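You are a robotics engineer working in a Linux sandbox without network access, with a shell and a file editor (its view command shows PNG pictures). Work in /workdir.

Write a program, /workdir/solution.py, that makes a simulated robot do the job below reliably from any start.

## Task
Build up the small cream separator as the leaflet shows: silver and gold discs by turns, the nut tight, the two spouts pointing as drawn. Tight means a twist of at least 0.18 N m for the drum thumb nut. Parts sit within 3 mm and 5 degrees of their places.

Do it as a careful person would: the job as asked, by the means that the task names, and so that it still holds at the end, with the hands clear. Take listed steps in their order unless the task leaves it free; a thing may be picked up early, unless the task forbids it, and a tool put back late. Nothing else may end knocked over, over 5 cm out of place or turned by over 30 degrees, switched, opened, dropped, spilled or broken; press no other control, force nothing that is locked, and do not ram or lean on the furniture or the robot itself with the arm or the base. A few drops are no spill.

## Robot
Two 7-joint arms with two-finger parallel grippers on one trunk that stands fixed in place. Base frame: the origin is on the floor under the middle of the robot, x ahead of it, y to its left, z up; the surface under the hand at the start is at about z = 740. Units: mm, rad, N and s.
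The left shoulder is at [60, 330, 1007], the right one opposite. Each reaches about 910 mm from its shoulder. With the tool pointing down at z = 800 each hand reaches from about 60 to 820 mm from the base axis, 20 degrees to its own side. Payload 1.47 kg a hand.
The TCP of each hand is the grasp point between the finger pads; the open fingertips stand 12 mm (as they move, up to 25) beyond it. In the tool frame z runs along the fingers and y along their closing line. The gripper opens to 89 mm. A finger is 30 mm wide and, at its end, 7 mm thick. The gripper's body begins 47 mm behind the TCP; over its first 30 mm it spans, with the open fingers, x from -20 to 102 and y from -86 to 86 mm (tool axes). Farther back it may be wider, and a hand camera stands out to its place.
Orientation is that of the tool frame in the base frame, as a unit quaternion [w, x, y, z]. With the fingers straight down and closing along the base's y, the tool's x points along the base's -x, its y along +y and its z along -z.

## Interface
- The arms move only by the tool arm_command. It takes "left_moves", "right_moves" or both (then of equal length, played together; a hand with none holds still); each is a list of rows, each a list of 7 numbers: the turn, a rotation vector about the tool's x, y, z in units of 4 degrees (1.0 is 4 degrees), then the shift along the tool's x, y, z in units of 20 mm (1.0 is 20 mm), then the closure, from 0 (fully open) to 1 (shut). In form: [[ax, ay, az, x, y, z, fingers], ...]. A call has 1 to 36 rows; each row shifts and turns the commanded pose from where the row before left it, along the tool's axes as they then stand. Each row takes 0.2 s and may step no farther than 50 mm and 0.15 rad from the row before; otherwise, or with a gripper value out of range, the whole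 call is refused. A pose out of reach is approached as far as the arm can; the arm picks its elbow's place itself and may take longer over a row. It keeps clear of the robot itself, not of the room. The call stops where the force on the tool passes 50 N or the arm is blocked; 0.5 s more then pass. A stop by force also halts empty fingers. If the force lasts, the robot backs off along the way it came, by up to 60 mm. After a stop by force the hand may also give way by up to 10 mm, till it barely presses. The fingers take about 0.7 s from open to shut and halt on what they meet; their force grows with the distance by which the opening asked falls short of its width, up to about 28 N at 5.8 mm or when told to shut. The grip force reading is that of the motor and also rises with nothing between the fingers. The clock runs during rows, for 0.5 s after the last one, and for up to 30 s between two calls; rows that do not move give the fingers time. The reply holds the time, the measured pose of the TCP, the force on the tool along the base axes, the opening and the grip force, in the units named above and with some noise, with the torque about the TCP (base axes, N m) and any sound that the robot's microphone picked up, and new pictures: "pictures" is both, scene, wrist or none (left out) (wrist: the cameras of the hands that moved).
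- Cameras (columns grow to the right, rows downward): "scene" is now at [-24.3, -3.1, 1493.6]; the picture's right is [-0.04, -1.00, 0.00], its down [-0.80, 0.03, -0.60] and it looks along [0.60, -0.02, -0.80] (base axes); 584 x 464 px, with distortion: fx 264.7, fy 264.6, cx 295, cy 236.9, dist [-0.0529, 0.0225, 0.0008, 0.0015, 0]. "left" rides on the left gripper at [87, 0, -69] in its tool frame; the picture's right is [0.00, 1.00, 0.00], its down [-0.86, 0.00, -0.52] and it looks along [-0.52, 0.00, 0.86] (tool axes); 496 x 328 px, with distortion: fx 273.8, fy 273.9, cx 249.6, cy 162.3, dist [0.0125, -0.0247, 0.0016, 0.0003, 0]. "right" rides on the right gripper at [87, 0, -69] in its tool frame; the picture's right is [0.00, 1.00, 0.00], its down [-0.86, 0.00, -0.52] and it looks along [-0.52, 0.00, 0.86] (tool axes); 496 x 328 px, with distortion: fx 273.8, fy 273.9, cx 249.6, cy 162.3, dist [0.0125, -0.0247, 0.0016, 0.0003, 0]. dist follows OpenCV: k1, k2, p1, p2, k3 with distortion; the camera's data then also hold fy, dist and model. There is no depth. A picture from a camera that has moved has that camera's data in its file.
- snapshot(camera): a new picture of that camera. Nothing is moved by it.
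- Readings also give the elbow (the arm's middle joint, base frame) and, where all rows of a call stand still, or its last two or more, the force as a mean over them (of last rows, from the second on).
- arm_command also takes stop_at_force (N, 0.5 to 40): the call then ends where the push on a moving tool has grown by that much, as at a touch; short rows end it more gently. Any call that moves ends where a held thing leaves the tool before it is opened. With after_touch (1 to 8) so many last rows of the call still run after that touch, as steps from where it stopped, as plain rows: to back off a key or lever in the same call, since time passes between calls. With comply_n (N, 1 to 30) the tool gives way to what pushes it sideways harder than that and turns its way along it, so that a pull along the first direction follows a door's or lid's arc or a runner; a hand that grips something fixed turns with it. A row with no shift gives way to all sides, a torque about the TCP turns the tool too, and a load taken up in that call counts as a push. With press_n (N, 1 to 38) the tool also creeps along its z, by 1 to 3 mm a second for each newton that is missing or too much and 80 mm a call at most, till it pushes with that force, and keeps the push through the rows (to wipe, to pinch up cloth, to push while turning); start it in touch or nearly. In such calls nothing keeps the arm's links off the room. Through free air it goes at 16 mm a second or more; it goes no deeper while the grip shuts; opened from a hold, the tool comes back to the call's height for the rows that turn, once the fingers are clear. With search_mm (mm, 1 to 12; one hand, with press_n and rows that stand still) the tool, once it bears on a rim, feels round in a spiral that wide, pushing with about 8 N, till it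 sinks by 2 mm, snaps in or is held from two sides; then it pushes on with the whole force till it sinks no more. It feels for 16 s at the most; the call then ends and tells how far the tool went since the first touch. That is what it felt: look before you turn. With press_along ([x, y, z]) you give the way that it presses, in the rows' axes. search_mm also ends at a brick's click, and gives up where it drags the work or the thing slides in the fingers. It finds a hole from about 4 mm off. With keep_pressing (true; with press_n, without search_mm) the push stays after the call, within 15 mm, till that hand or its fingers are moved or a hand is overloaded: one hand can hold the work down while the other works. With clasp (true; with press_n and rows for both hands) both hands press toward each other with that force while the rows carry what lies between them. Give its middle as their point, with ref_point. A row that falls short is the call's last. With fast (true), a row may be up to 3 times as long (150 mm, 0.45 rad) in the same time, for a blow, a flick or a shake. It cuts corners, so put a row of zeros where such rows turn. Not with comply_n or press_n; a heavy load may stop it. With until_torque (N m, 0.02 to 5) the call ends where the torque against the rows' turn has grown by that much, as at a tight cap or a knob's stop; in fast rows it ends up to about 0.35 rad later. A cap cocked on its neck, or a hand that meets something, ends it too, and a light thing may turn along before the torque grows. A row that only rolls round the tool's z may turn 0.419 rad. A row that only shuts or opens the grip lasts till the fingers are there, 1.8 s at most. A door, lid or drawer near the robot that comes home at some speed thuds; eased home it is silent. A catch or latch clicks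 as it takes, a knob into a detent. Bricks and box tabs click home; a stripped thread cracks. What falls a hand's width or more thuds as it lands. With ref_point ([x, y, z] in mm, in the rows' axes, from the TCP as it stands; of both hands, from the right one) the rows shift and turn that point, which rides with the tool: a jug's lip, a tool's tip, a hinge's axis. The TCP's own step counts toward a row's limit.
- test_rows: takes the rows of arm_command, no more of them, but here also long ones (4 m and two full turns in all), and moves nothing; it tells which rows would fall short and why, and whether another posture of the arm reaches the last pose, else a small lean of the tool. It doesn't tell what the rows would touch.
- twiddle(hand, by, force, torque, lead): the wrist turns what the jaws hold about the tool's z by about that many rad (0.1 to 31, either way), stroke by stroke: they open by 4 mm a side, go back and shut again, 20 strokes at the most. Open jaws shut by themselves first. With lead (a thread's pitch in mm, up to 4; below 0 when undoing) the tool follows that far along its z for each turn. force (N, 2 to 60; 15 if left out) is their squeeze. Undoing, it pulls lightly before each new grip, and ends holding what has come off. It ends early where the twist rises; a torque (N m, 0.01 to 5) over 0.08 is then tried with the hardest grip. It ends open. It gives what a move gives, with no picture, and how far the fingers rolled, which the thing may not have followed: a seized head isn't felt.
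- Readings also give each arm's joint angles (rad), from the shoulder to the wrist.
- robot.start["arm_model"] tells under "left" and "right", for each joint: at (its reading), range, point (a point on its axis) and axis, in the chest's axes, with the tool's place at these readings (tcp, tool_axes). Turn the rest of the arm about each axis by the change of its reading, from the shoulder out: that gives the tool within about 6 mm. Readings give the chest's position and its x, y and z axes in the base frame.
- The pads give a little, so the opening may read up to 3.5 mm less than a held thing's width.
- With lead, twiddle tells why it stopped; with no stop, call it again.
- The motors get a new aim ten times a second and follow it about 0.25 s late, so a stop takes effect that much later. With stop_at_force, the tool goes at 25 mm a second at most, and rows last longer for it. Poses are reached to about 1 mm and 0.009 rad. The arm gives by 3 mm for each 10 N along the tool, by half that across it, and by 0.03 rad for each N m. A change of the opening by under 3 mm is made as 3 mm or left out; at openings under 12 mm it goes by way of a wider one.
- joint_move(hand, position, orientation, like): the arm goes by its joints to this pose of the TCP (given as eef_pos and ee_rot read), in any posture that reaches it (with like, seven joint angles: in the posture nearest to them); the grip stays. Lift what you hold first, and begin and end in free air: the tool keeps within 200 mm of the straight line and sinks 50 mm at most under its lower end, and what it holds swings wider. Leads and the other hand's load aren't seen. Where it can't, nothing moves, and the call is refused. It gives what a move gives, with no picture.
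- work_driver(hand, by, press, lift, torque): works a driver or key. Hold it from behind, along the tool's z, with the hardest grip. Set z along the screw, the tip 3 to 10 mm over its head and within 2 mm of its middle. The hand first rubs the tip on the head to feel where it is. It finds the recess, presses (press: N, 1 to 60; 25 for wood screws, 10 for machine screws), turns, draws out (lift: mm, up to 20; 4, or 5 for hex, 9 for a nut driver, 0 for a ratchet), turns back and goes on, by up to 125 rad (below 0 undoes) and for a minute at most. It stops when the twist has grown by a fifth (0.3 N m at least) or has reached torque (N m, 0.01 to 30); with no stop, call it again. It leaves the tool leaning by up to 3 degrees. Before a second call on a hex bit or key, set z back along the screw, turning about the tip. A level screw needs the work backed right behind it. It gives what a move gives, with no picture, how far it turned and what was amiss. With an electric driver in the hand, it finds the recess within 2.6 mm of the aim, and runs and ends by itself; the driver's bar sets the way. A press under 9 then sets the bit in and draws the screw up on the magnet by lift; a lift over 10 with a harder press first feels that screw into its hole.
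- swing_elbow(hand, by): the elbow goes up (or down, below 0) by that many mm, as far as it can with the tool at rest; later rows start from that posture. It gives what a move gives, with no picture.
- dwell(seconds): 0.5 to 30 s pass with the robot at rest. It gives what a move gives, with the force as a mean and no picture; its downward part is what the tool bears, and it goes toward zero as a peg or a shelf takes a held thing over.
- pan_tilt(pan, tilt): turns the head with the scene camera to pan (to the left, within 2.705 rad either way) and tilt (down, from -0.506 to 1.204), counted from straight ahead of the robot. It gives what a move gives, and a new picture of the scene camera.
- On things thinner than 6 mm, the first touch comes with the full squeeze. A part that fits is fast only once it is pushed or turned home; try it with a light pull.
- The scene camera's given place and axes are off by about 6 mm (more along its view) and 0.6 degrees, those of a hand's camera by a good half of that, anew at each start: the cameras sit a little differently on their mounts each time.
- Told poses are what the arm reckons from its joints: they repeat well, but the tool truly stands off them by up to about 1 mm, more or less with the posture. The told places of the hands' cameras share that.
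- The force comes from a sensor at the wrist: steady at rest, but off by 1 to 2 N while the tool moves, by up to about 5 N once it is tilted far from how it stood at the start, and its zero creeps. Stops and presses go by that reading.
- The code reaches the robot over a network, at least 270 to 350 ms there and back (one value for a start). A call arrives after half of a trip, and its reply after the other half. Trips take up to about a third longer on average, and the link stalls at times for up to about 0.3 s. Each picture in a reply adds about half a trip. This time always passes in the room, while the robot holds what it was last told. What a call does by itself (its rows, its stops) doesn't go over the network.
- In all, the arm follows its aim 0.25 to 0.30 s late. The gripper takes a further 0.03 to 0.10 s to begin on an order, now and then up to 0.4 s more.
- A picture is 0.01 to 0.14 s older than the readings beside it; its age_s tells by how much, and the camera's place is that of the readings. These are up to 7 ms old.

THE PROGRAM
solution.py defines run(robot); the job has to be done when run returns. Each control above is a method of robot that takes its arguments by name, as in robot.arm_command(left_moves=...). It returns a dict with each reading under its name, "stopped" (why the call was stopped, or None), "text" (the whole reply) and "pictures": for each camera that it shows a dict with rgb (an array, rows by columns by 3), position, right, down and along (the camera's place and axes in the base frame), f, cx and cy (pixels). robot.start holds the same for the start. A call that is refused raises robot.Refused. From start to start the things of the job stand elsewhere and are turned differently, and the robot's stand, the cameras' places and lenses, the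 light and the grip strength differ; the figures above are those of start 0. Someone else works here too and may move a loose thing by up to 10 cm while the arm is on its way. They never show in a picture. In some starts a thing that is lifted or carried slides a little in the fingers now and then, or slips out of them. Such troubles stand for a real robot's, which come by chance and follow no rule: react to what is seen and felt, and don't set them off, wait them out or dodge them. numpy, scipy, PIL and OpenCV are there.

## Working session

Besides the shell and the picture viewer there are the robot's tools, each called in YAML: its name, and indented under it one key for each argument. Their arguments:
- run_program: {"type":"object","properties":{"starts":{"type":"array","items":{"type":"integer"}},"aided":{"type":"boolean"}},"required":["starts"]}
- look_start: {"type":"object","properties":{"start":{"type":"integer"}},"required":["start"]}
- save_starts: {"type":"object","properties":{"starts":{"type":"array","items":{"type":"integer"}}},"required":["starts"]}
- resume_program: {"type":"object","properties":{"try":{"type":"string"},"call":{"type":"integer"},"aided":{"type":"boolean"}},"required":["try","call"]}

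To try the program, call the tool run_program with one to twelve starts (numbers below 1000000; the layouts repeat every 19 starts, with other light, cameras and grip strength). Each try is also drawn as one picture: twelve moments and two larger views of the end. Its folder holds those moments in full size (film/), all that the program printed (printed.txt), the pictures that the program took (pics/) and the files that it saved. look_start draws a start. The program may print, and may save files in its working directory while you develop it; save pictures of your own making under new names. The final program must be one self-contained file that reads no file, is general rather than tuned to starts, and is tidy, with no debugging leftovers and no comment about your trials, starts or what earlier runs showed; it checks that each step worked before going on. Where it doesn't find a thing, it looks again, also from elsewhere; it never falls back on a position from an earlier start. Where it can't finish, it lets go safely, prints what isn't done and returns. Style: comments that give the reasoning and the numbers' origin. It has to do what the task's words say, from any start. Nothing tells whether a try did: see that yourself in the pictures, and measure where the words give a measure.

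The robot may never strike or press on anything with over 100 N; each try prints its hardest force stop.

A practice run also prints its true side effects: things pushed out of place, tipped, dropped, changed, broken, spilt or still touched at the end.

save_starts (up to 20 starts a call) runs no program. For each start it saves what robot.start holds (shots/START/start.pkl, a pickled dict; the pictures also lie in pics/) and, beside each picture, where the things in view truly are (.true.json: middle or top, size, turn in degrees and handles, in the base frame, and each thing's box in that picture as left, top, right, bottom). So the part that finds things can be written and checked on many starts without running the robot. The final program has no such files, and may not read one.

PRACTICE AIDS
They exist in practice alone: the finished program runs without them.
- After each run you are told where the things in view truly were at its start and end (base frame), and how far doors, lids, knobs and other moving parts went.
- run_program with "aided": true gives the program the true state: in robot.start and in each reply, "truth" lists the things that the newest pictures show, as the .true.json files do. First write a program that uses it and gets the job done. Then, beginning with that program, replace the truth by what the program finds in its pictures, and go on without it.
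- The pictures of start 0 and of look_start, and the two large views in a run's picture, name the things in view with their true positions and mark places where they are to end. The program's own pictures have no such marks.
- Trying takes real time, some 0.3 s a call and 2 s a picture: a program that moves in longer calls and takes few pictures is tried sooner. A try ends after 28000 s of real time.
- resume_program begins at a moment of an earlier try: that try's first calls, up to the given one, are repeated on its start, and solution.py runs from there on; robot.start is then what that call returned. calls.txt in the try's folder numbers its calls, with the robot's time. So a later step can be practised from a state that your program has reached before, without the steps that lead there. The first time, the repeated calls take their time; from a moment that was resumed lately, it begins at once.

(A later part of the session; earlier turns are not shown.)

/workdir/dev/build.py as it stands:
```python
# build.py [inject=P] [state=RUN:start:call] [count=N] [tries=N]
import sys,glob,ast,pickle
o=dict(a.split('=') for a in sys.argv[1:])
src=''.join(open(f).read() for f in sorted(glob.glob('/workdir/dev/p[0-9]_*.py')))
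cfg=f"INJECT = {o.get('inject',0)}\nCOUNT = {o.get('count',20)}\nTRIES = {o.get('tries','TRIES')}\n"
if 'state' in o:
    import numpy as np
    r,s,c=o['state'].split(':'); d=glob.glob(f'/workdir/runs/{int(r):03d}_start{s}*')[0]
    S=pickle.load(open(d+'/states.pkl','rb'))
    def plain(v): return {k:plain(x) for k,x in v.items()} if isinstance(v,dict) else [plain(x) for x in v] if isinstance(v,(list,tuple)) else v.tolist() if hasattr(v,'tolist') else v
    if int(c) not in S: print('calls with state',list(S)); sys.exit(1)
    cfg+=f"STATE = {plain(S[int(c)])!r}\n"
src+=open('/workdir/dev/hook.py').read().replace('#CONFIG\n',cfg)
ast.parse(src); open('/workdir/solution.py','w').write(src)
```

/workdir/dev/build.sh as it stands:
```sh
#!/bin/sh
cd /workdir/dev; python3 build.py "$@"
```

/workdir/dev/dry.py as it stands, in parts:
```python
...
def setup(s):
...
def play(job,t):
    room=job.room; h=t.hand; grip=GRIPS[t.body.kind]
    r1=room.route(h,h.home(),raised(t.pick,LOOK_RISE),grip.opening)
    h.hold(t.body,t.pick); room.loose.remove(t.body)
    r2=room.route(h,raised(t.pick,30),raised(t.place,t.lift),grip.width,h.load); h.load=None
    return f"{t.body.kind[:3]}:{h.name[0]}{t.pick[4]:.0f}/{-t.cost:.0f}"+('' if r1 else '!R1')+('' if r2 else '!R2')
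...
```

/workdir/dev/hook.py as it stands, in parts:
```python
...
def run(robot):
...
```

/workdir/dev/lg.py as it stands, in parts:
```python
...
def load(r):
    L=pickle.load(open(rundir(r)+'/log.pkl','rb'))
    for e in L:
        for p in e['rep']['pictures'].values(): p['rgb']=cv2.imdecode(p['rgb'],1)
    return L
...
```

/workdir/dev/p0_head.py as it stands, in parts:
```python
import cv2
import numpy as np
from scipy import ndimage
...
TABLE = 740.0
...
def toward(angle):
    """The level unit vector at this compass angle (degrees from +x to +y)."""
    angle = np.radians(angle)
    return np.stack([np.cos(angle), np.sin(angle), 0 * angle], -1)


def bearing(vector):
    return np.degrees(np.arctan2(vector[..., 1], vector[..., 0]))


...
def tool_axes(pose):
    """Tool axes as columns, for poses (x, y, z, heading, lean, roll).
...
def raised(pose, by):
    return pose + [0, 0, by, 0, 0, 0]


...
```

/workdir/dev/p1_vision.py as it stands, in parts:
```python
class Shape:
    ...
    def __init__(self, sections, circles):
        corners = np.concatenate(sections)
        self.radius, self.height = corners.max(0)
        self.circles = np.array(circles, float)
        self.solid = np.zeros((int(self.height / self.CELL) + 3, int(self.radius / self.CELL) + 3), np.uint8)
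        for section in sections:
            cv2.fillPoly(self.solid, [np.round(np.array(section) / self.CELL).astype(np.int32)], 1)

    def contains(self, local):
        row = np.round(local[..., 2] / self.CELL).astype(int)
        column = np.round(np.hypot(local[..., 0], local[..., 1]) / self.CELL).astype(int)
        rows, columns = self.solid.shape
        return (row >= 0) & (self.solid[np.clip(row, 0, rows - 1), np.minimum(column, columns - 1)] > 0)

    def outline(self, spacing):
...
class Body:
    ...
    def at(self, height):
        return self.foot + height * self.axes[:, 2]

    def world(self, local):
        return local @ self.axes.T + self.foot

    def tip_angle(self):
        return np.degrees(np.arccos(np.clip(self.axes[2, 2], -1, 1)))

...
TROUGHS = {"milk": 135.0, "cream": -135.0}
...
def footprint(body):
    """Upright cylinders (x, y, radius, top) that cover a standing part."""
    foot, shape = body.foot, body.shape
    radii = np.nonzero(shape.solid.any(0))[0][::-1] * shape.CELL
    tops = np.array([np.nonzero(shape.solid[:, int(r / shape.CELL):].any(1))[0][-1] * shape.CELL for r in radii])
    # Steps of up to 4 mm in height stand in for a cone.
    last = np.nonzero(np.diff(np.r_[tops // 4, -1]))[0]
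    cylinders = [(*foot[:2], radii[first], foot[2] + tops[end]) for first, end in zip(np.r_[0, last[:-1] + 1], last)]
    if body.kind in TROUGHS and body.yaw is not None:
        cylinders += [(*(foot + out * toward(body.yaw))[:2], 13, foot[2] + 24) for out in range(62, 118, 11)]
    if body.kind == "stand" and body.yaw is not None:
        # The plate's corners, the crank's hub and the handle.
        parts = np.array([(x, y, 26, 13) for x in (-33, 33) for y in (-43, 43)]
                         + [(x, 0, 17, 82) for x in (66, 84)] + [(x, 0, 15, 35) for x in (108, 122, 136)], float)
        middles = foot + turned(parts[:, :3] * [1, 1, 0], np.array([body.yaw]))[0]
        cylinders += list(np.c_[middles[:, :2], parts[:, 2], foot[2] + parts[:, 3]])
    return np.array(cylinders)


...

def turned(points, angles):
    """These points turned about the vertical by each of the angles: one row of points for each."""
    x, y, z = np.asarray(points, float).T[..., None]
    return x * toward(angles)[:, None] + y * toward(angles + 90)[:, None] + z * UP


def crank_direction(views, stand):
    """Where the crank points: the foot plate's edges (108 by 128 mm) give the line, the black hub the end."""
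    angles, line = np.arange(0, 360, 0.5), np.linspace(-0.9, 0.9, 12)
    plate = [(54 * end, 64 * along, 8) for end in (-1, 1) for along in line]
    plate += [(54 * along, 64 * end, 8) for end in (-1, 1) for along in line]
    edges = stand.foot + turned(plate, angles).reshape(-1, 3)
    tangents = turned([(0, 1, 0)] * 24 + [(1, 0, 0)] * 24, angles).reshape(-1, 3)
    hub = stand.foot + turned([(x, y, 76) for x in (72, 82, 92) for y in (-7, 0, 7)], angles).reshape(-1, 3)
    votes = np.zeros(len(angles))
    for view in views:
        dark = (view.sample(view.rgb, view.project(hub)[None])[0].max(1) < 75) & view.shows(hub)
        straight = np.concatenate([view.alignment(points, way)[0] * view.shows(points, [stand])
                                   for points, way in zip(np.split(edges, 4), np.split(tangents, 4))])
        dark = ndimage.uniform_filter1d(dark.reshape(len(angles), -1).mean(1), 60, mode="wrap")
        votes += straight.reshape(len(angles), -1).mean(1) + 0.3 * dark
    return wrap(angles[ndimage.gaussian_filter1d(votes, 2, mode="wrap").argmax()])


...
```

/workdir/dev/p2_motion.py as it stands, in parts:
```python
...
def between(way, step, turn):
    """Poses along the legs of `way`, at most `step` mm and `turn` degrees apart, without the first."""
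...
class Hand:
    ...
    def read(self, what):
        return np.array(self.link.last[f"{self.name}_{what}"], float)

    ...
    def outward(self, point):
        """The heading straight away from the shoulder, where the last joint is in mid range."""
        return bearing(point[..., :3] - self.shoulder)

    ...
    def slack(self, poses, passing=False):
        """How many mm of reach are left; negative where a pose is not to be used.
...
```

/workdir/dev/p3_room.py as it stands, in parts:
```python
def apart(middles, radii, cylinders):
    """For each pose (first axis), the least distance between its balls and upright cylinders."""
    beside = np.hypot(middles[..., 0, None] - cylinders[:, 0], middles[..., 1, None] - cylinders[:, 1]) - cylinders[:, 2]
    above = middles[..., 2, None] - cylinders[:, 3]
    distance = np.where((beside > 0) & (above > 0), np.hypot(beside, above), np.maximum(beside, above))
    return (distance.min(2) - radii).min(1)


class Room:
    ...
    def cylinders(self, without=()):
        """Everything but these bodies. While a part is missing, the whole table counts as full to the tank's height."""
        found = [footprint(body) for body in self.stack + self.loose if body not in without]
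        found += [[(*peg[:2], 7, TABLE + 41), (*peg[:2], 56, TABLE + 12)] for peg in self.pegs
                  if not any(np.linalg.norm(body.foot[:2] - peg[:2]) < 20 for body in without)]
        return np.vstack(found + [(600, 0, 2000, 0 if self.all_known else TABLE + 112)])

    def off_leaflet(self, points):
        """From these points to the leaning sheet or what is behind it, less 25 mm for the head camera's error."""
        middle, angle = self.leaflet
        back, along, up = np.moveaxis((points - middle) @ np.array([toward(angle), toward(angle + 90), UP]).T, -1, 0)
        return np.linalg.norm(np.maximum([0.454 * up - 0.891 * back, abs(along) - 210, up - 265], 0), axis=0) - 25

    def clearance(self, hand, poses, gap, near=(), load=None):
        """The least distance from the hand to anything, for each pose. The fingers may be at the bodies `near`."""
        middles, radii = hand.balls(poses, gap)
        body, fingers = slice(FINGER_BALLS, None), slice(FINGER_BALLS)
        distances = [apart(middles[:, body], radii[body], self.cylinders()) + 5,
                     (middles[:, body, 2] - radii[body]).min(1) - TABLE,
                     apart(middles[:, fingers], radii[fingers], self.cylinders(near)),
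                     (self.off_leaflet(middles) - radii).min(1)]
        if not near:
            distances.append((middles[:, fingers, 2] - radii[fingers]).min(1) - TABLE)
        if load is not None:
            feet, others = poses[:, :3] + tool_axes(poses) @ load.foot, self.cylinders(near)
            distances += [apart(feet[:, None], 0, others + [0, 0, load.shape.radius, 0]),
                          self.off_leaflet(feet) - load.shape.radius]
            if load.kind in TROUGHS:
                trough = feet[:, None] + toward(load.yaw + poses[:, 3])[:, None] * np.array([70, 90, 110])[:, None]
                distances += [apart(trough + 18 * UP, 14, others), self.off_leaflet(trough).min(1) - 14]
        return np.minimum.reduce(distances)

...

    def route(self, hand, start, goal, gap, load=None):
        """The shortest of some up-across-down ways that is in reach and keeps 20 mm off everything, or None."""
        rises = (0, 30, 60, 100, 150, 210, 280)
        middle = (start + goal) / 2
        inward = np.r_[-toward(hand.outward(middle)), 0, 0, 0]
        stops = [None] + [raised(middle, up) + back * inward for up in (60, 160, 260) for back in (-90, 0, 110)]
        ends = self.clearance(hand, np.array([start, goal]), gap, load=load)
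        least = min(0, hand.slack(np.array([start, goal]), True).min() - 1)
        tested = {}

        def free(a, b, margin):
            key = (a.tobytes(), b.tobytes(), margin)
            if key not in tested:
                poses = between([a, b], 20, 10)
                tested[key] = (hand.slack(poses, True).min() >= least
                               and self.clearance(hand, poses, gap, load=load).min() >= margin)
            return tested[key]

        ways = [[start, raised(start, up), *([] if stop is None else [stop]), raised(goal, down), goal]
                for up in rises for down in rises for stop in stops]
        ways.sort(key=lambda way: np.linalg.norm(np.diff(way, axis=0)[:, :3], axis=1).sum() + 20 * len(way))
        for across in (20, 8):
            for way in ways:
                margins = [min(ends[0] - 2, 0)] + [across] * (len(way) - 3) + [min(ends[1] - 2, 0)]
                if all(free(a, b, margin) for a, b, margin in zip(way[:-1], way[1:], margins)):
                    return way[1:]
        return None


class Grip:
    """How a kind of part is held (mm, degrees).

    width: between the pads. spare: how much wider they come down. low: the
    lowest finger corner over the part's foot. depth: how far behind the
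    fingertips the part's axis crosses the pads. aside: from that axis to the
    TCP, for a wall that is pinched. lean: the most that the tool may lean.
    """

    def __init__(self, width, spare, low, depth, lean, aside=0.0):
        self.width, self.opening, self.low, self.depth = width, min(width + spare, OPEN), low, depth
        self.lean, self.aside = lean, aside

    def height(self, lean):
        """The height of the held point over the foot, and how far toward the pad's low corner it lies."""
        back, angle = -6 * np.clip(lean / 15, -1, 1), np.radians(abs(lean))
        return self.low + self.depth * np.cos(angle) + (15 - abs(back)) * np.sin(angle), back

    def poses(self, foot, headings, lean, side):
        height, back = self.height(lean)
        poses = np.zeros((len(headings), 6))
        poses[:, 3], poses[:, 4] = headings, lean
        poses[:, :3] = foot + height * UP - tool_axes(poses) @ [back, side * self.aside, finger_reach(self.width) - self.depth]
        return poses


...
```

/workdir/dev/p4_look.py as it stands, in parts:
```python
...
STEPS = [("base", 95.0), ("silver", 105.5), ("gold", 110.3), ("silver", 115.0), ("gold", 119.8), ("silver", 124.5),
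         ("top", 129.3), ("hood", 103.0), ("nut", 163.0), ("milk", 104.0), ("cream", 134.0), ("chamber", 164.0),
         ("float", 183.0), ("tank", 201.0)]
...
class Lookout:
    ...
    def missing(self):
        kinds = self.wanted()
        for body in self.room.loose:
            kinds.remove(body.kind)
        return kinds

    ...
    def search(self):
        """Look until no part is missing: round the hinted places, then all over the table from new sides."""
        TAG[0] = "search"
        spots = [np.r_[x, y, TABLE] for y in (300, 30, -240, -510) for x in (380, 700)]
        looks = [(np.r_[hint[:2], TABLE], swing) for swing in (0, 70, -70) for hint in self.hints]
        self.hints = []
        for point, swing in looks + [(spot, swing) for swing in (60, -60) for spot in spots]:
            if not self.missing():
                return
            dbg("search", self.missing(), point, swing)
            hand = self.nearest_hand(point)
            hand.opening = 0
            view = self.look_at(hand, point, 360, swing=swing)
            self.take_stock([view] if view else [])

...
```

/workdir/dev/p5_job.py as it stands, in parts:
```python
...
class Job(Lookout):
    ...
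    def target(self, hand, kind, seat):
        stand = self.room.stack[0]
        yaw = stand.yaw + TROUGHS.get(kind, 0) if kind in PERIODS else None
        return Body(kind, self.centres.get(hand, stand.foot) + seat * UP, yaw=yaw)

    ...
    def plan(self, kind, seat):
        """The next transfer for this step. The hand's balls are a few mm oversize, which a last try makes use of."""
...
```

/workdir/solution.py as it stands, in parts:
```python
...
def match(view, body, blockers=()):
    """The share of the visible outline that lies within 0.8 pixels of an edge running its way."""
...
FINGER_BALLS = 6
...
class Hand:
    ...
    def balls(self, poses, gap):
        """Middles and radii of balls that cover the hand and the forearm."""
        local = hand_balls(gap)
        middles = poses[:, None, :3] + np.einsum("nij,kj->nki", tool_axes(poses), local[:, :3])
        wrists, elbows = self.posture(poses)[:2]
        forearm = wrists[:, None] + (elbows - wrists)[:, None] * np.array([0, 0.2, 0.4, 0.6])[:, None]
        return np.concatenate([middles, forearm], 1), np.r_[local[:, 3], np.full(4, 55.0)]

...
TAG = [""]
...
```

```bash
cd /workdir/dev; cp p3_room.py /tmp/p3_old.py; python3 - <<'E'
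import re
s=open('p3_room.py').read()
old=s[s.index("    def route(self, hand, start, goal, gap, load=None):"):s.index("class Grip:")]
new='''    def low_ways(self, start, goal, load):
        """Ways for a held part that rise only beside the goal, the safest first.

        Should the part slip, a short fall on the bare table leaves it upright,
        while a fall on another part makes it tumble.
        """
        back, ways = bearing(start - goal), []
        others = self.cylinders()[:-1] + [0, 0, load.shape.radius, 0]
        for up, angle, beside, bend in product((0, 25, 60, 100), (0, 40, -40, 80, -80), (90, 135), (0, 80, -80, 160, -160)):
            first, high = raised(start, up), goal + np.r_[(load.shape.radius + beside) * toward(back + angle), 0, 0, 0]
            low = np.r_[high[:2], min(first[2], high[2]), high[3:]]
            ways.append([start, first, (first + low) / 2 + np.r_[bend * toward(back + 90), 0, 0, 0], low, high, goal])

        def risk(way):
            feet = between(way, 15, 90)
            feet = feet[:, :3] + tool_axes(feet) @ load.foot
            over = apart((feet * [1, 1, 0])[:, None], 0, others) < 0
            return (1 + (feet[:, 2] - TABLE) / 100 + 5 * over).sum()

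        return sorted(ways, key=risk)

    @staticmethod
    def short_ways(hand, start, goal):
        """Ways up, across and down, the shortest first."""
        rises, middle = (0, 30, 60, 100, 150, 210, 280), (start + goal) / 2
        inward = np.r_[-toward(hand.outward(middle)), 0, 0, 0]
        stops = [[]] + [[raised(middle, up) + back * inward] for up in (60, 160, 260) for back in (-90, 0, 110)]
        ways = [[start, raised(start, up), *stop, raised(goal, down), goal]
                for up, down, stop in product(rises, rises, stops)]
        return sorted(ways, key=lambda way: np.linalg.norm(np.diff(way, axis=0)[:, :3], axis=1).sum() + 20 * len(way))

    def route(self, hand, start, goal, gap, load=None):
        """The best way that is in reach and keeps 18 mm off everything, or at need 8 mm; or None."""
        ends = self.clearance(hand, np.array([start, goal]), gap, load=load)
        least = min(0, hand.slack(np.array([start, goal]), True).min() - 1)
        tested = {}

        def free(a, b, margin):
            key = (a.tobytes(), b.tobytes(), margin)
            if key not in tested:
                poses = between([a, b], 20, 10)
                tested[key] = (hand.slack(poses, True).min() >= least
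                               and self.clearance(hand, poses, gap, load=load).min() >= margin)
            return tested[key]

        ways = self.short_ways(hand, start, goal)
        if load is not None and goal[2] > start[2] + 30:
            ways = self.low_ways(start, goal, load) + ways
        for across in (18, 8):
            for way in ways:
                # Only a leg straight up or down may pass as near to things as its end does.
                margins = [min(ends[0] - 2, 0)] + [across] * (len(way) - 3)
                margins.append(min(ends[1] - 2, 0 if np.allclose(way[-2][:2], goal[:2]) else across))
                if all(free(a, b, margin) for a, b, margin in zip(way[:-1], way[1:], margins)):
                    return way[1:]
        return None


'''
s=s.replace(old,new)
open('p3_room.py','w').write(s)
s=open('p0_head.py').read()
s=s.replace("import cv2\n","from itertools import product\n\nimport cv2\n",1)
open('p0_head.py','w').write(s)
s=open('p4_look.py').read()
s=s.replace("""        self.hints = []
        for point, swing""","""        self.hints, self.room.all_known = [], not self.missing()
        for point, swing""")
open('p4_look.py','w').write(s)
E
cat dry.py core.py; cat u1.py; cat drops.py
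```

```text
from core import *
import sys,time
def setup(s):
    job=Job(FakeRobot(s)); room=job.room
    B=true_bodies(s); room.stack=[B[-1]]; room.loose=B[:-1]
    discs=[b for b in room.loose if b.kind=='silver']
    for b in discs[1::2]: b.kind='gold'
    for b in room.loose:
        if b.kind not in PERIODS: b.yaw=None
    room.leaflet=find_leaflet(View(job.link.robot.start['pictures']['scene']))
    room.pegs=[b.foot for b in room.loose if b.foot[2]>750]; room.all_known=True; job.ground=[b.foot for b in room.loose]
    for h in job.hands: h.aim=h.home()
    return job
def play(job,t):
    room=job.room; h=t.hand; grip=GRIPS[t.body.kind]
    r1=room.route(h,h.home(),raised(t.pick,LOOK_RISE),grip.opening)
    h.hold(t.body,t.pick); room.loose.remove(t.body)
    r2=room.route(h,raised(t.pick,30),raised(t.place,t.lift),grip.width,h.load); h.load=None
    return f"{t.body.kind[:3]}:{h.name[0]}{t.pick[4]:.0f}/{-t.cost:.0f}"+('' if r1 else '!R1')+('' if r2 else '!R2')
if __name__=='__main__':
  for s in map(int,sys.argv[1:]):
    job=setup(s); room=job.room; out=[]; t0=time.time()
    for kind,seat in STEPS:
        t=job.plan(kind,seat)
        if np.linalg.norm(t.target.foot[:2]-room.stack[0].foot[:2])>20:
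            out.append(play(job,t)+f'>{t.target.foot[:2]}'); room.loose.append(Body(kind,t.target.foot,yaw=None if t.body.yaw is None else t.body.yaw+t.place[3]-t.pick[3])); t=job.plan(kind,seat)
        out.append(play(job,t))
        room.stack.append(job.target(None,kind,seat))
    print(s,' '.join(out),f'{time.time()-t0:.0f}s',flush=True)
from lg import *
for f in sorted(glob.glob('/workdir/dev/p[0-9]_*.py')): exec(compile(open(f).read(),f,'exec'))
def tool_of(rep,h):
    p=np.array(rep[h+'_eef_pos'],float); return pose_of(p,Rotation.from_quat(np.roll(rep[h+'_ee_rot'],-1)).as_matrix(),0)
def views(L,tag=None,mounts={}):
    out=[]; last={}
    for e in L:
        last={**last,**e['rep']}
        for c,p in e['rep']['pictures'].items():
            if tag is None or e['tag']==tag:
                v=View(p) if c=='scene' else View(p,mounts.get(c,np.zeros(6)),tool_of(last,c),last[c+'_finger_gap'])
                v.cam=c; v.n=e['n']; out.append(v)
    return out
def truth(s):
    seen={}
    for c in ['scene','left','right']:
        for t in json.load(open(f'/workdir/shots/{s%19}/pics/000_{c}.true.json'))['things']: seen[(t['name'],tuple(t['centre']))]=t
    return list(seen.values())
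STAND={0:(550,0),1:(500,-100),2:(600,-150),3:(650,-100),4:(550,-150),5:(600,-150),6:(550,-150),7:(600,-100),9:(650,-100),10:(500,-100),11:(450,-50),12:(550,-100),13:(500,-100),14:(650,-150),15:(550,0),16:(550,0),17:(550,-50),18:(600,-100)}
SURV=[1,3,4,5,6,7,9,10,11,13,16,18]
def overlay(v,bodies,sc=3,half=None,centre=None,blockers=(),color=(0,255,255)):
    im=cv2.resize(v.rgb.clip(0,255).astype(np.uint8),None,fx=sc,fy=sc,interpolation=cv2.INTER_CUBIC)
    for b in bodies:
        pts,_,_,_=visible_outline(v,b,blockers)
        for p in (v.project(b.world(pts))+.5)*sc-.5:
            cv2.circle(im,tuple(int(x) for x in np.round(p)),0 if sc<3 else 1,color,-1)
    if half:
        c=v.project((bodies[0].at(bodies[0].shape.height*.8) if centre is None else centre)[None])[0]*sc
        im=cv2.getRectSubPix(im,(int(2*half*sc),int(2*half*sc)),tuple(float(x) for x in np.round(c)))
    return im
TNAMES={'drum base':'base','cone disc':'silver','top disc':'top','drum hood':'hood','milk spout':'milk','cream spout':'cream','float chamber':'chamber','float':'float','milk tank':'tank','drum thumb nut':'nut'}
def true_bodies(s):
    out=[]
    for t in truth(s):
        if t['name'] in TNAMES:
            k=TNAMES[t['name']]; f=np.r_[t['centre'][:2],t['foot_top_z'][0]]
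            if k in('milk','cream'): f=f-33*toward(t['yaw'])
            out.append(Body(k,f,yaw=t['yaw']))
    if STAND.get(s%19): out.append(Body('stand',[*STAND[s%19],740],yaw=0))
    return out
TAG=[""]
def dbg(*a): print(*[np.round(v,1) if isinstance(v,(np.ndarray,float,np.floating)) else v for v in a])
STAND[8]=(600,-100)
class FakeRobot:
    Refused=KeyError
    def __init__(s,n): s.start=pickle.load(open(f'/workdir/shots/{n%19}/start.pkl','rb'))
from rz2 import *
def cases():
    out=[]
    for r,k,c,t,S in pickle.load(open('/workdir/tmp/fall.pkl','rb')):
        V=[]
        for p,tool,gap,m,n in S: v=View(p,m,tool,gap); v.n=n; V.append(v)
        out.append((r,k,c,t,V))
    return out
if __name__=='__main__':
  DISC.circles=np.array([(28,0.)]); DISC.solid[:]=0; P=[]
  for r,k,c,t,V in cases():
    if t==180:
        for v in V:
            if np.linalg.norm(v.eye-c)<400:
                b=locate(v,Body(k,c+[0,0,8.3],np.diag([1.,-1,-1])),grid(3,1),(2,2,.01,FIXED,FIXED,.3))
                if b.merit>.6: P.append((v,b))
  print(len(P),np.mean([b.swell for v,b in P])); sheet([rzmap(P,31,-3,22)],'/workdir/tmp/a.png',1)
from rz2 import *
np.set_printoptions(precision=0,suppress=True)
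for run in sys.argv[1:]:
    L=load(run); T=open(rundir(run)+'/dbg.txt').read().split('\n'); c=np.array(STAND[int(run.split(':')[1])%19]); S=steps_of(run)
    ev=[(int(re.match(r'\[(\d+)',l)[1]),l) for l in T if 'INJECT' in l or ('TEXT' in l and 'left the tool' in l)]
    for i,(n,l) in enumerate(ev):
        if 'INJECT' in l: n+=1
        k=kind_at(S,n); e=L[n-1]; h='right' if 'right_moves' in e['args'] else 'left'; p=np.array(e['rep'][h+'_eef_pos'])
        before=[t for x in L[:n-1] for t in x['rep'].get('truth',[])]
        got=None
        for x in L[n:n+45]:
            for t in x['rep'].get('truth',[]):
                if t['name']==INV[k] and got is None and not any(np.linalg.norm(np.array(b['centre'])-t['centre'])<6 and b['name']==t['name'] for b in before) and not(np.linalg.norm(np.array(t['centre'][:2])-c)<4 and t['name']=='cone disc'): got=t
        end=ev[i+1][0] if i+1<len(ev) else 1e9
        tr=[re.sub(r'the |\[\d+\] TROUBLE ','',x)[:28] for x in T if ('TROUBLE' in x or 'GAVE' in x) and n<int(re.match(r'\[(\d+)',x)[1])<=end]
        print(run,n,k,'rows',len(e['args'][h+'_moves']),'h',round(p[2]-740),'d_stand',round(np.linalg.norm(p[:2]-c)),'->',got and (np.array(got['centre']),'moved',round(np.linalg.norm(np.array(got['centre'][:2])-p[:2])),'z0',got['foot_top_z'][0]-740,'tilt',got['tilt']),tr)
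```

```bash
cd /workdir/dev; python3 - <<'E'
s=open('dry.py').read()
s=s.replace("r2=room.route(h,raised(t.pick,30)","t0=time.time(); r2=room.route(h,raised(t.pick,30)")
s=s.replace("""return f"{t.body.kind[:3]}:{h.name[0]}{t.pick[4]:.0f}/{-t.cost:.0f}"+""","""return f"{t.body.kind[:3]}:{h.name[0]}"+(f"{r2[0][2]-t.pick[2]:.0f}{'' if len(r2)==5 else 'S'}/{time.time()-t0:.1f}" if r2 else '')+""")
open('dry.py','w').write(s)
E
(python3 dry.py 0 1 2 3 4 5 6 7 8 > /tmp/d1.txt &  python3 dry.py 9 10 11 12 13 14 15 16 17 18 > /tmp/d2.txt; wait); cat /tmp/d1.txt /tmp/d2.txt
```

```text
0 bas:l90/0.3 sil:l55/2.8 gol:l55/0.8 sil:l55/0.8 gol:l55/2.3 sil:l55/0.7 top:l55/0.5 hoo:r90/0.4 nut:l130/0.8 mil:r30/0.4 cre:r55/0.3 cha:r30/0.5 flo:r30/0.7 tan:l30/0.3 47s
1 bas:r55/0.3 sil:l55/0.4 gol:l55/0.5 sil:r90/1.4 gol:r55/0.8 sil:r55/0.7 top:l55/0.3 hoo:r90/0.4 nut:r130/0.7 mil:r30/0.4 cre:r55/0.7 cha:r30/0.4 flo:r30/0.8 tan:l30/0.3 44s
2 bas:r30/0.3 sil:r55/2.5 gol:r90/2.5 sil:r90/2.6 gol:r55/0.4 sil:r90/2.3 top:r55/0.5 hoo:r90/0.6 nut:r30/0.7 mil:r90/0.7 cre:r55/0.6 cha:r90/1.6 flo:r30/0.6 tan:l30/0.3 50s
3 bas:r90/0.2 sil:r55/0.4 gol:r55/0.4 sil:r55/1.3 gol:r55/0.5 sil:r55/0.7 top:l55/0.5 hoo:r90/0.8 nut:r90/0.6 mil:r55/0.5 cre:r30/0.4 cha:r55/1.7 flo:r30/0.7 tan:l30/0.2 37s
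4 bas:l30/0.3 sil:r55/0.3 gol:r55/1.8 sil:r55/1.2 gol:r55/1.5 sil:r55/0.6 top:r55/0.5 hoo:r130/0.6 nut:r30S/0.2>[640. -60.] nut:r90/0.6 mil:r55/0.5 cre:r55/0.4 cha:r90/1.7 flo:r30/0.8 tan:l30/0.4 52s
5 bas:r90/0.3 sil:r55/0.5 gol:r55/1.3 sil:r55/1.0 gol:r55/0.8 sil:r55/0.4 top:r55/0.4 hoo:r90/0.3 nut:r30S/0.2>[660. -20.] nut:r130/1.3 mil:r30/0.5 cre:r55/0.4 cha:r90/1.8 flo:r30/1.0 tan:l30/0.4 50s
6 bas:r90/0.3 sil:r55/0.6 gol:r55/1.5 sil:r55/0.6 gol:r55/0.6 sil:r55/2.0 top:r55/0.4 hoo:r130/1.1 nut:r130/0.7 mil:r30/0.3 cre:r30/0.9 cha:r30/0.4 flo:r30/0.7 tan:l30/0.4 48s
7 bas:r90/0.3 sil:r90/7.4 gol:l90/1.2 sil:l55/0.7 gol:l55/0.5 sil:l55/0.8 top:l55/0.5 hoo:r90/0.3 nut:r130/0.6 mil:r55/0.3 cre:r130/0.6 cha:r55/1.4 flo:r30/0.8 tan:r55/0.8 50s
8 bas:r130/0.7 sil:r55/1.7 gol:r90/2.0 sil:r55/0.4 gol:r55/0.5 sil:r55/4.1 top:r55/0.9 hoo:r90/0.4 nut:r130/0.6 mil:r30/0.4 cre:r55/0.3 cha:r90/1.8 flo:r30/0.9 tan:l30/0.4 51s
9 bas:r90/0.4 sil:r90/2.9 gol:r55/0.9 sil:r55/0.6 gol:r55/0.5 sil:r55/0.6 top:l55/0.7 hoo:r90/0.4 nut:r90/0.7 mil:r30/0.4 cre:r30/0.4 cha:r30/0.6 flo:r30/0.9 tan:l130/1.1 43s
10 bas:r90/0.3 sil:r55/0.5 gol:l55/0.8 sil:l55/0.7 gol:l90/1.2 sil:l55/2.0 top:l55/0.5 hoo:r90/0.4 nut:r130/0.7 mil:r55/0.6 cre:r55/0.8 cha:r30/0.4 flo:r90/0.9 tan:l30/0.3 48s
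11 bas:r130/0.6 sil:r55/1.4 gol:l55/0.7 sil:l55/0.5 gol:r55/0.7 sil:r55/1.9 top:l55/0.6 hoo:l90/0.6 nut:r130/0.8 mil:r55/0.3 cre:r55/0.3 cha:r30/0.4 flo:r30/0.8 tan:l30/0.3 43s
12 bas:r90/0.3 sil:r55/1.2 gol:l55/0.5 sil:l55/0.5 gol:r55/0.9 sil:r55/2.1 top:l55/0.6 hoo:r90/0.4 nut:l30/0.7 mil:r90/0.8 cre:r90/0.3 cha:r55/0.6 flo:r30/0.6 tan:l30/0.2 43s
13 bas:r90/0.4 sil:r55/3.5 gol:r55/0.7 sil:l55/0.8 gol:r55/2.0 sil:r55/0.6 top:l55/0.6 hoo:r30/0.6 nut:r90/0.4 mil:r55/0.6 cre:r90/0.5 cha:r30/0.4 flo:r30/0.8 tan:l30/0.3 48s
14 bas:r90/0.3 sil:r55/0.4 gol:r55/0.5 sil:r55/0.6 gol:r55/0.5 sil:r90/7.1 top:r55/0.8 hoo:r90/0.4 nut:r130/0.7 mil:r55/0.5 cre:r130/0.6 cha:r30/0.9 flo:r90/1.1 tan:l30/0.4 48s
15 bas:l90/0.3 sil:l55/0.6 gol:l55/0.4 sil:l55/0.5 gol:l55/0.6 sil:l55/0.6 top:l55/0.5 hoo:l90/0.4 nut:r130/0.8 mil:r30/0.6 cre:r55/0.3 cha:r30/0.7 flo:r30/0.7 tan:l55/0.3 45s
16 bas:l30/0.3 sil:l55/0.7 gol:l55/1.1 sil:l55/1.0 gol:l55/1.3 sil:l55/1.0 top:l55/0.9 hoo:r55/0.5 nut:l30S/0.2>[720. 180.] nut:l55/1.4 mil:r30/0.4 cre:r55/0.3 cha:r30/0.7 flo:r30/0.8 tan:l30/0.3 50s
17 bas:r90/0.3 sil:l55/0.9 gol:l90/1.5 sil:l55/1.0 gol:l55/0.5 sil:l55/1.8 top:l55/0.7 hoo:r55/0.5 nut:r130/0.6 mil:r30/0.7 cre:r55/0.3 cha:r30/0.4 flo:r55/1.6 tan:l30/0.3 49s
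18 bas:r90/0.3 sil:r55/0.8 gol:r130/5.5 sil:r90/6.0 gol:l55/0.5 sil:l55/1.0 top:l55/0.6 hoo:r90/0.4 nut:r130/0.7 mil:r30/0.7 cre:r30/0.5 cha:r30/0.4 flo:r30/1.7 tan:l30/0.3 51s
```

```bash
cd /workdir/dev; python3 - <<'E'
s=open('p1_vision.py').read()
old=s[s.index('    foot, shape = body.foot, body.shape\n    radii = np.nonzero'):s.index("    if body.kind in TROUGHS and body.yaw is not None:\n        cylinders +=")]
new='''    foot, shape = body.foot, body.shape
    if body.tip_angle() > 10:
        middle, reach = body.at(shape.height / 2), np.hypot(shape.radius, shape.height / 2)
        return np.array([(*middle[:2], reach, body.world(shape.hull)[:, 2].max())])
    cylinders = [(*foot[:2], radius, foot[2] + top) for radius, top in shape.steps]
'''
s=s.replace(old,new).replace("Upright cylinders (x, y, radius, top) that cover a standing part.","Upright cylinders (x, y, radius, top) that cover a part.")
s=s.replace('''np.round(np.array(section) / self.CELL).astype(np.int32)], 1)
''','''np.round(np.array(section) / self.CELL).astype(np.int32)], 1)
        self.hull = turned(np.insert(corners, 1, 0, axis=1), np.arange(0, 360, 15.0)).reshape(-1, 3)
        # Cylinders (radius, top) that cover the part; steps of up to 4 mm in height stand in for a cone.
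        columns = np.nonzero(self.solid.any(0))[0][::-1]
        tops = np.array([np.nonzero(self.solid[:, column:].any(1))[0][-1] * self.CELL for column in columns])
        last = np.nonzero(np.diff(np.r_[tops // 4, -1]))[0]
        self.steps = np.c_[columns[np.r_[0, last[:-1] + 1]] * self.CELL, tops[last]]
''')
t=s[s.index("def turned(points, angles):"):s.index("def crank_direction")]
s=s.replace(t,'')
open('p1_vision.py','w').write(s)
s=open('p0_head.py').read()
s=s.replace("def bearing(vector):",t+"def bearing(vector):")
open('p0_head.py','w').write(s)
E
cat > /tmp/pf.py <<'E'
import sys; sys.path.insert(0,'/workdir/dev')
from dry import *
import cProfile,pstats
job=setup(18); room=job.room
for kind,seat in STEPS[:4]:
    t=job.plan(kind,seat)
    if kind=='gold': cProfile.run('print(play(job,t))','/tmp/pf.out')
    else: print(play(job,t))
    room.stack.append(job.target(None,kind,seat))
pstats.Stats('/tmp/pf.out').sort_stats('cumtime').print_stats(14)
E
python3 /tmp/pf.py | cut -c1-150 | grep -v '^$'
```

```text
bas:r90/0.1
sil:r55/0.2
gol:r130/1.0
sil:r90/0.7
Sun Dec 27 07:48:13 2026    /tmp/pf.out
         378433 function calls in 1.008 seconds
   Ordered by: cumulative time
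   List reduced from 121 to 14 due to restriction <14>
   ncalls  tottime  percall  cumtime  percall filename:lineno(function)
        1    0.000    0.000    1.008    1.008 {built-in method builtins.exec}
        1    0.000    0.000    1.007    1.007 <string>:1(<module>)
        1    0.001    0.001    1.007    1.007 /workdir/dev/dry.py:14(play)
        2    0.003    0.002    1.006    0.503 /workdir/dev/p3_room.py:99(route)
      118    0.001    0.000    0.830    0.007 {built-in method builtins.all}
      476    0.002    0.000    0.830    0.002 /workdir/dev/p3_room.py:121(<genexpr>)
      358    0.004    0.000    0.828    0.002 /workdir/dev/p3_room.py:105(free)
      166    0.012    0.000    0.703    0.004 /workdir/dev/p3_room.py:32(clearance)
      495    0.022    0.000    0.419    0.001 /workdir/dev/p3_room.py:19(cylinders)
     6938    0.126    0.000    0.368    0.000 /workdir/dev/p1_vision.py:461(footprint)
      373    0.055    0.000    0.173    0.000 /workdir/dev/p2_motion.py:58(posture)
     9107    0.054    0.000    0.138    0.000 /workdir/dev/p0_head.py:20(toward)
      694    0.117    0.000    0.128    0.000 /workdir/dev/p3_room.py:3(apart)
      331    0.002    0.000    0.119    0.000 {built-in method builtins.sorted}
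```

```bash
cd /workdir/dev; python3 - <<'E'
s=open('p3_room.py').read()
old=s[s.index("        middles, radii = hand.balls(poses, gap)\n"):s.index("            distances += [apart(feet[:, None], 0, others")]
new='''        middles, radii = hand.balls(poses, gap)
        body, fingers = slice(FINGER_BALLS, None), slice(FINGER_BALLS)
        others = everything = self.cylinders()
        if near:
            # What the last of them lies on is no more in the fingers' way than the table is.
            others = self.cylinders(near)
            others[others[:, 3] < near[-1].foot[2] + 2, 3] = 0
        distances = [apart(middles[:, body], radii[body], everything) + 5,
                     (middles[:, body, 2] - radii[body]).min(1) - TABLE,
                     apart(middles[:, fingers], radii[fingers], others),
                     (self.off_leaflet(middles) - radii).min(1)]
        if not near:
            distances.append((middles[:, fingers, 2] - radii[fingers]).min(1) - TABLE)
        if load is not None:
            feet = poses[:, :3] + tool_axes(poses) @ load.foot
'''
s=s.replace(old,new)
open('p3_room.py','w').write(s)
s=open('build.py').read()
s=s.replace("cfg=f","""if 'final' in o:
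    import re
    src=''.join(l for l in src.splitlines(True) if not re.match(r'\\s*(if .*: )?(dbg\\(|TAG\\[0\\])',l))
    assert 'dbg' not in src and 'TAG' not in src
    ast.parse(src); open('/workdir/solution.py','w').write(src); sys.exit()
cfg=f""",1)
open('build.py','w').write(s)
E
grep -n "stack + \[body\]" p3_room.py; python3 dry.py 4 7 16; ./build.sh
```

```text
195:    stack = room.stack + [body] if np.linalg.norm(target.foot[:2] - room.stack[0].foot[:2]) < 20 else [target]
196:    source = room.stack + [body] if np.linalg.norm(body.foot[:2] - room.stack[0].foot[:2]) < 60 else [body]
4 bas:l30/0.2 sil:r55/0.2 gol:r55/0.1 sil:r55/0.1 gol:r55/0.2 sil:r55/0.1 top:r55/0.1 hoo:r130/0.1 nut:r30S/0.0>[640. -60.] nut:r90/0.1 mil:r55/0.1 cre:r55/0.1 cha:r90/0.2 flo:r30/0.2 tan:l30/0.1 8s
7 bas:r90/0.1 sil:r90/0.6 gol:l55/0.1 sil:l55/0.1 gol:l90/0.2 sil:l55/0.1 top:l55/0.1 hoo:r90/0.1 nut:r130/0.1 mil:r55/0.1 cre:r130/0.1 cha:r55/0.2 flo:r30/0.2 tan:r55/0.1 7s
16 bas:l30/0.1 sil:l55/0.2 gol:l55/0.2 sil:l55/0.2 gol:l55/0.2 sil:l55/0.2 top:l55/0.2 hoo:r55/0.1 nut:l30S/0.0>[720. 180.] nut:l55/0.2 mil:r30/0.1 cre:r55/0.1 cha:r30/0.2 flo:r30/0.2 tan:l30/0.2 9s
```

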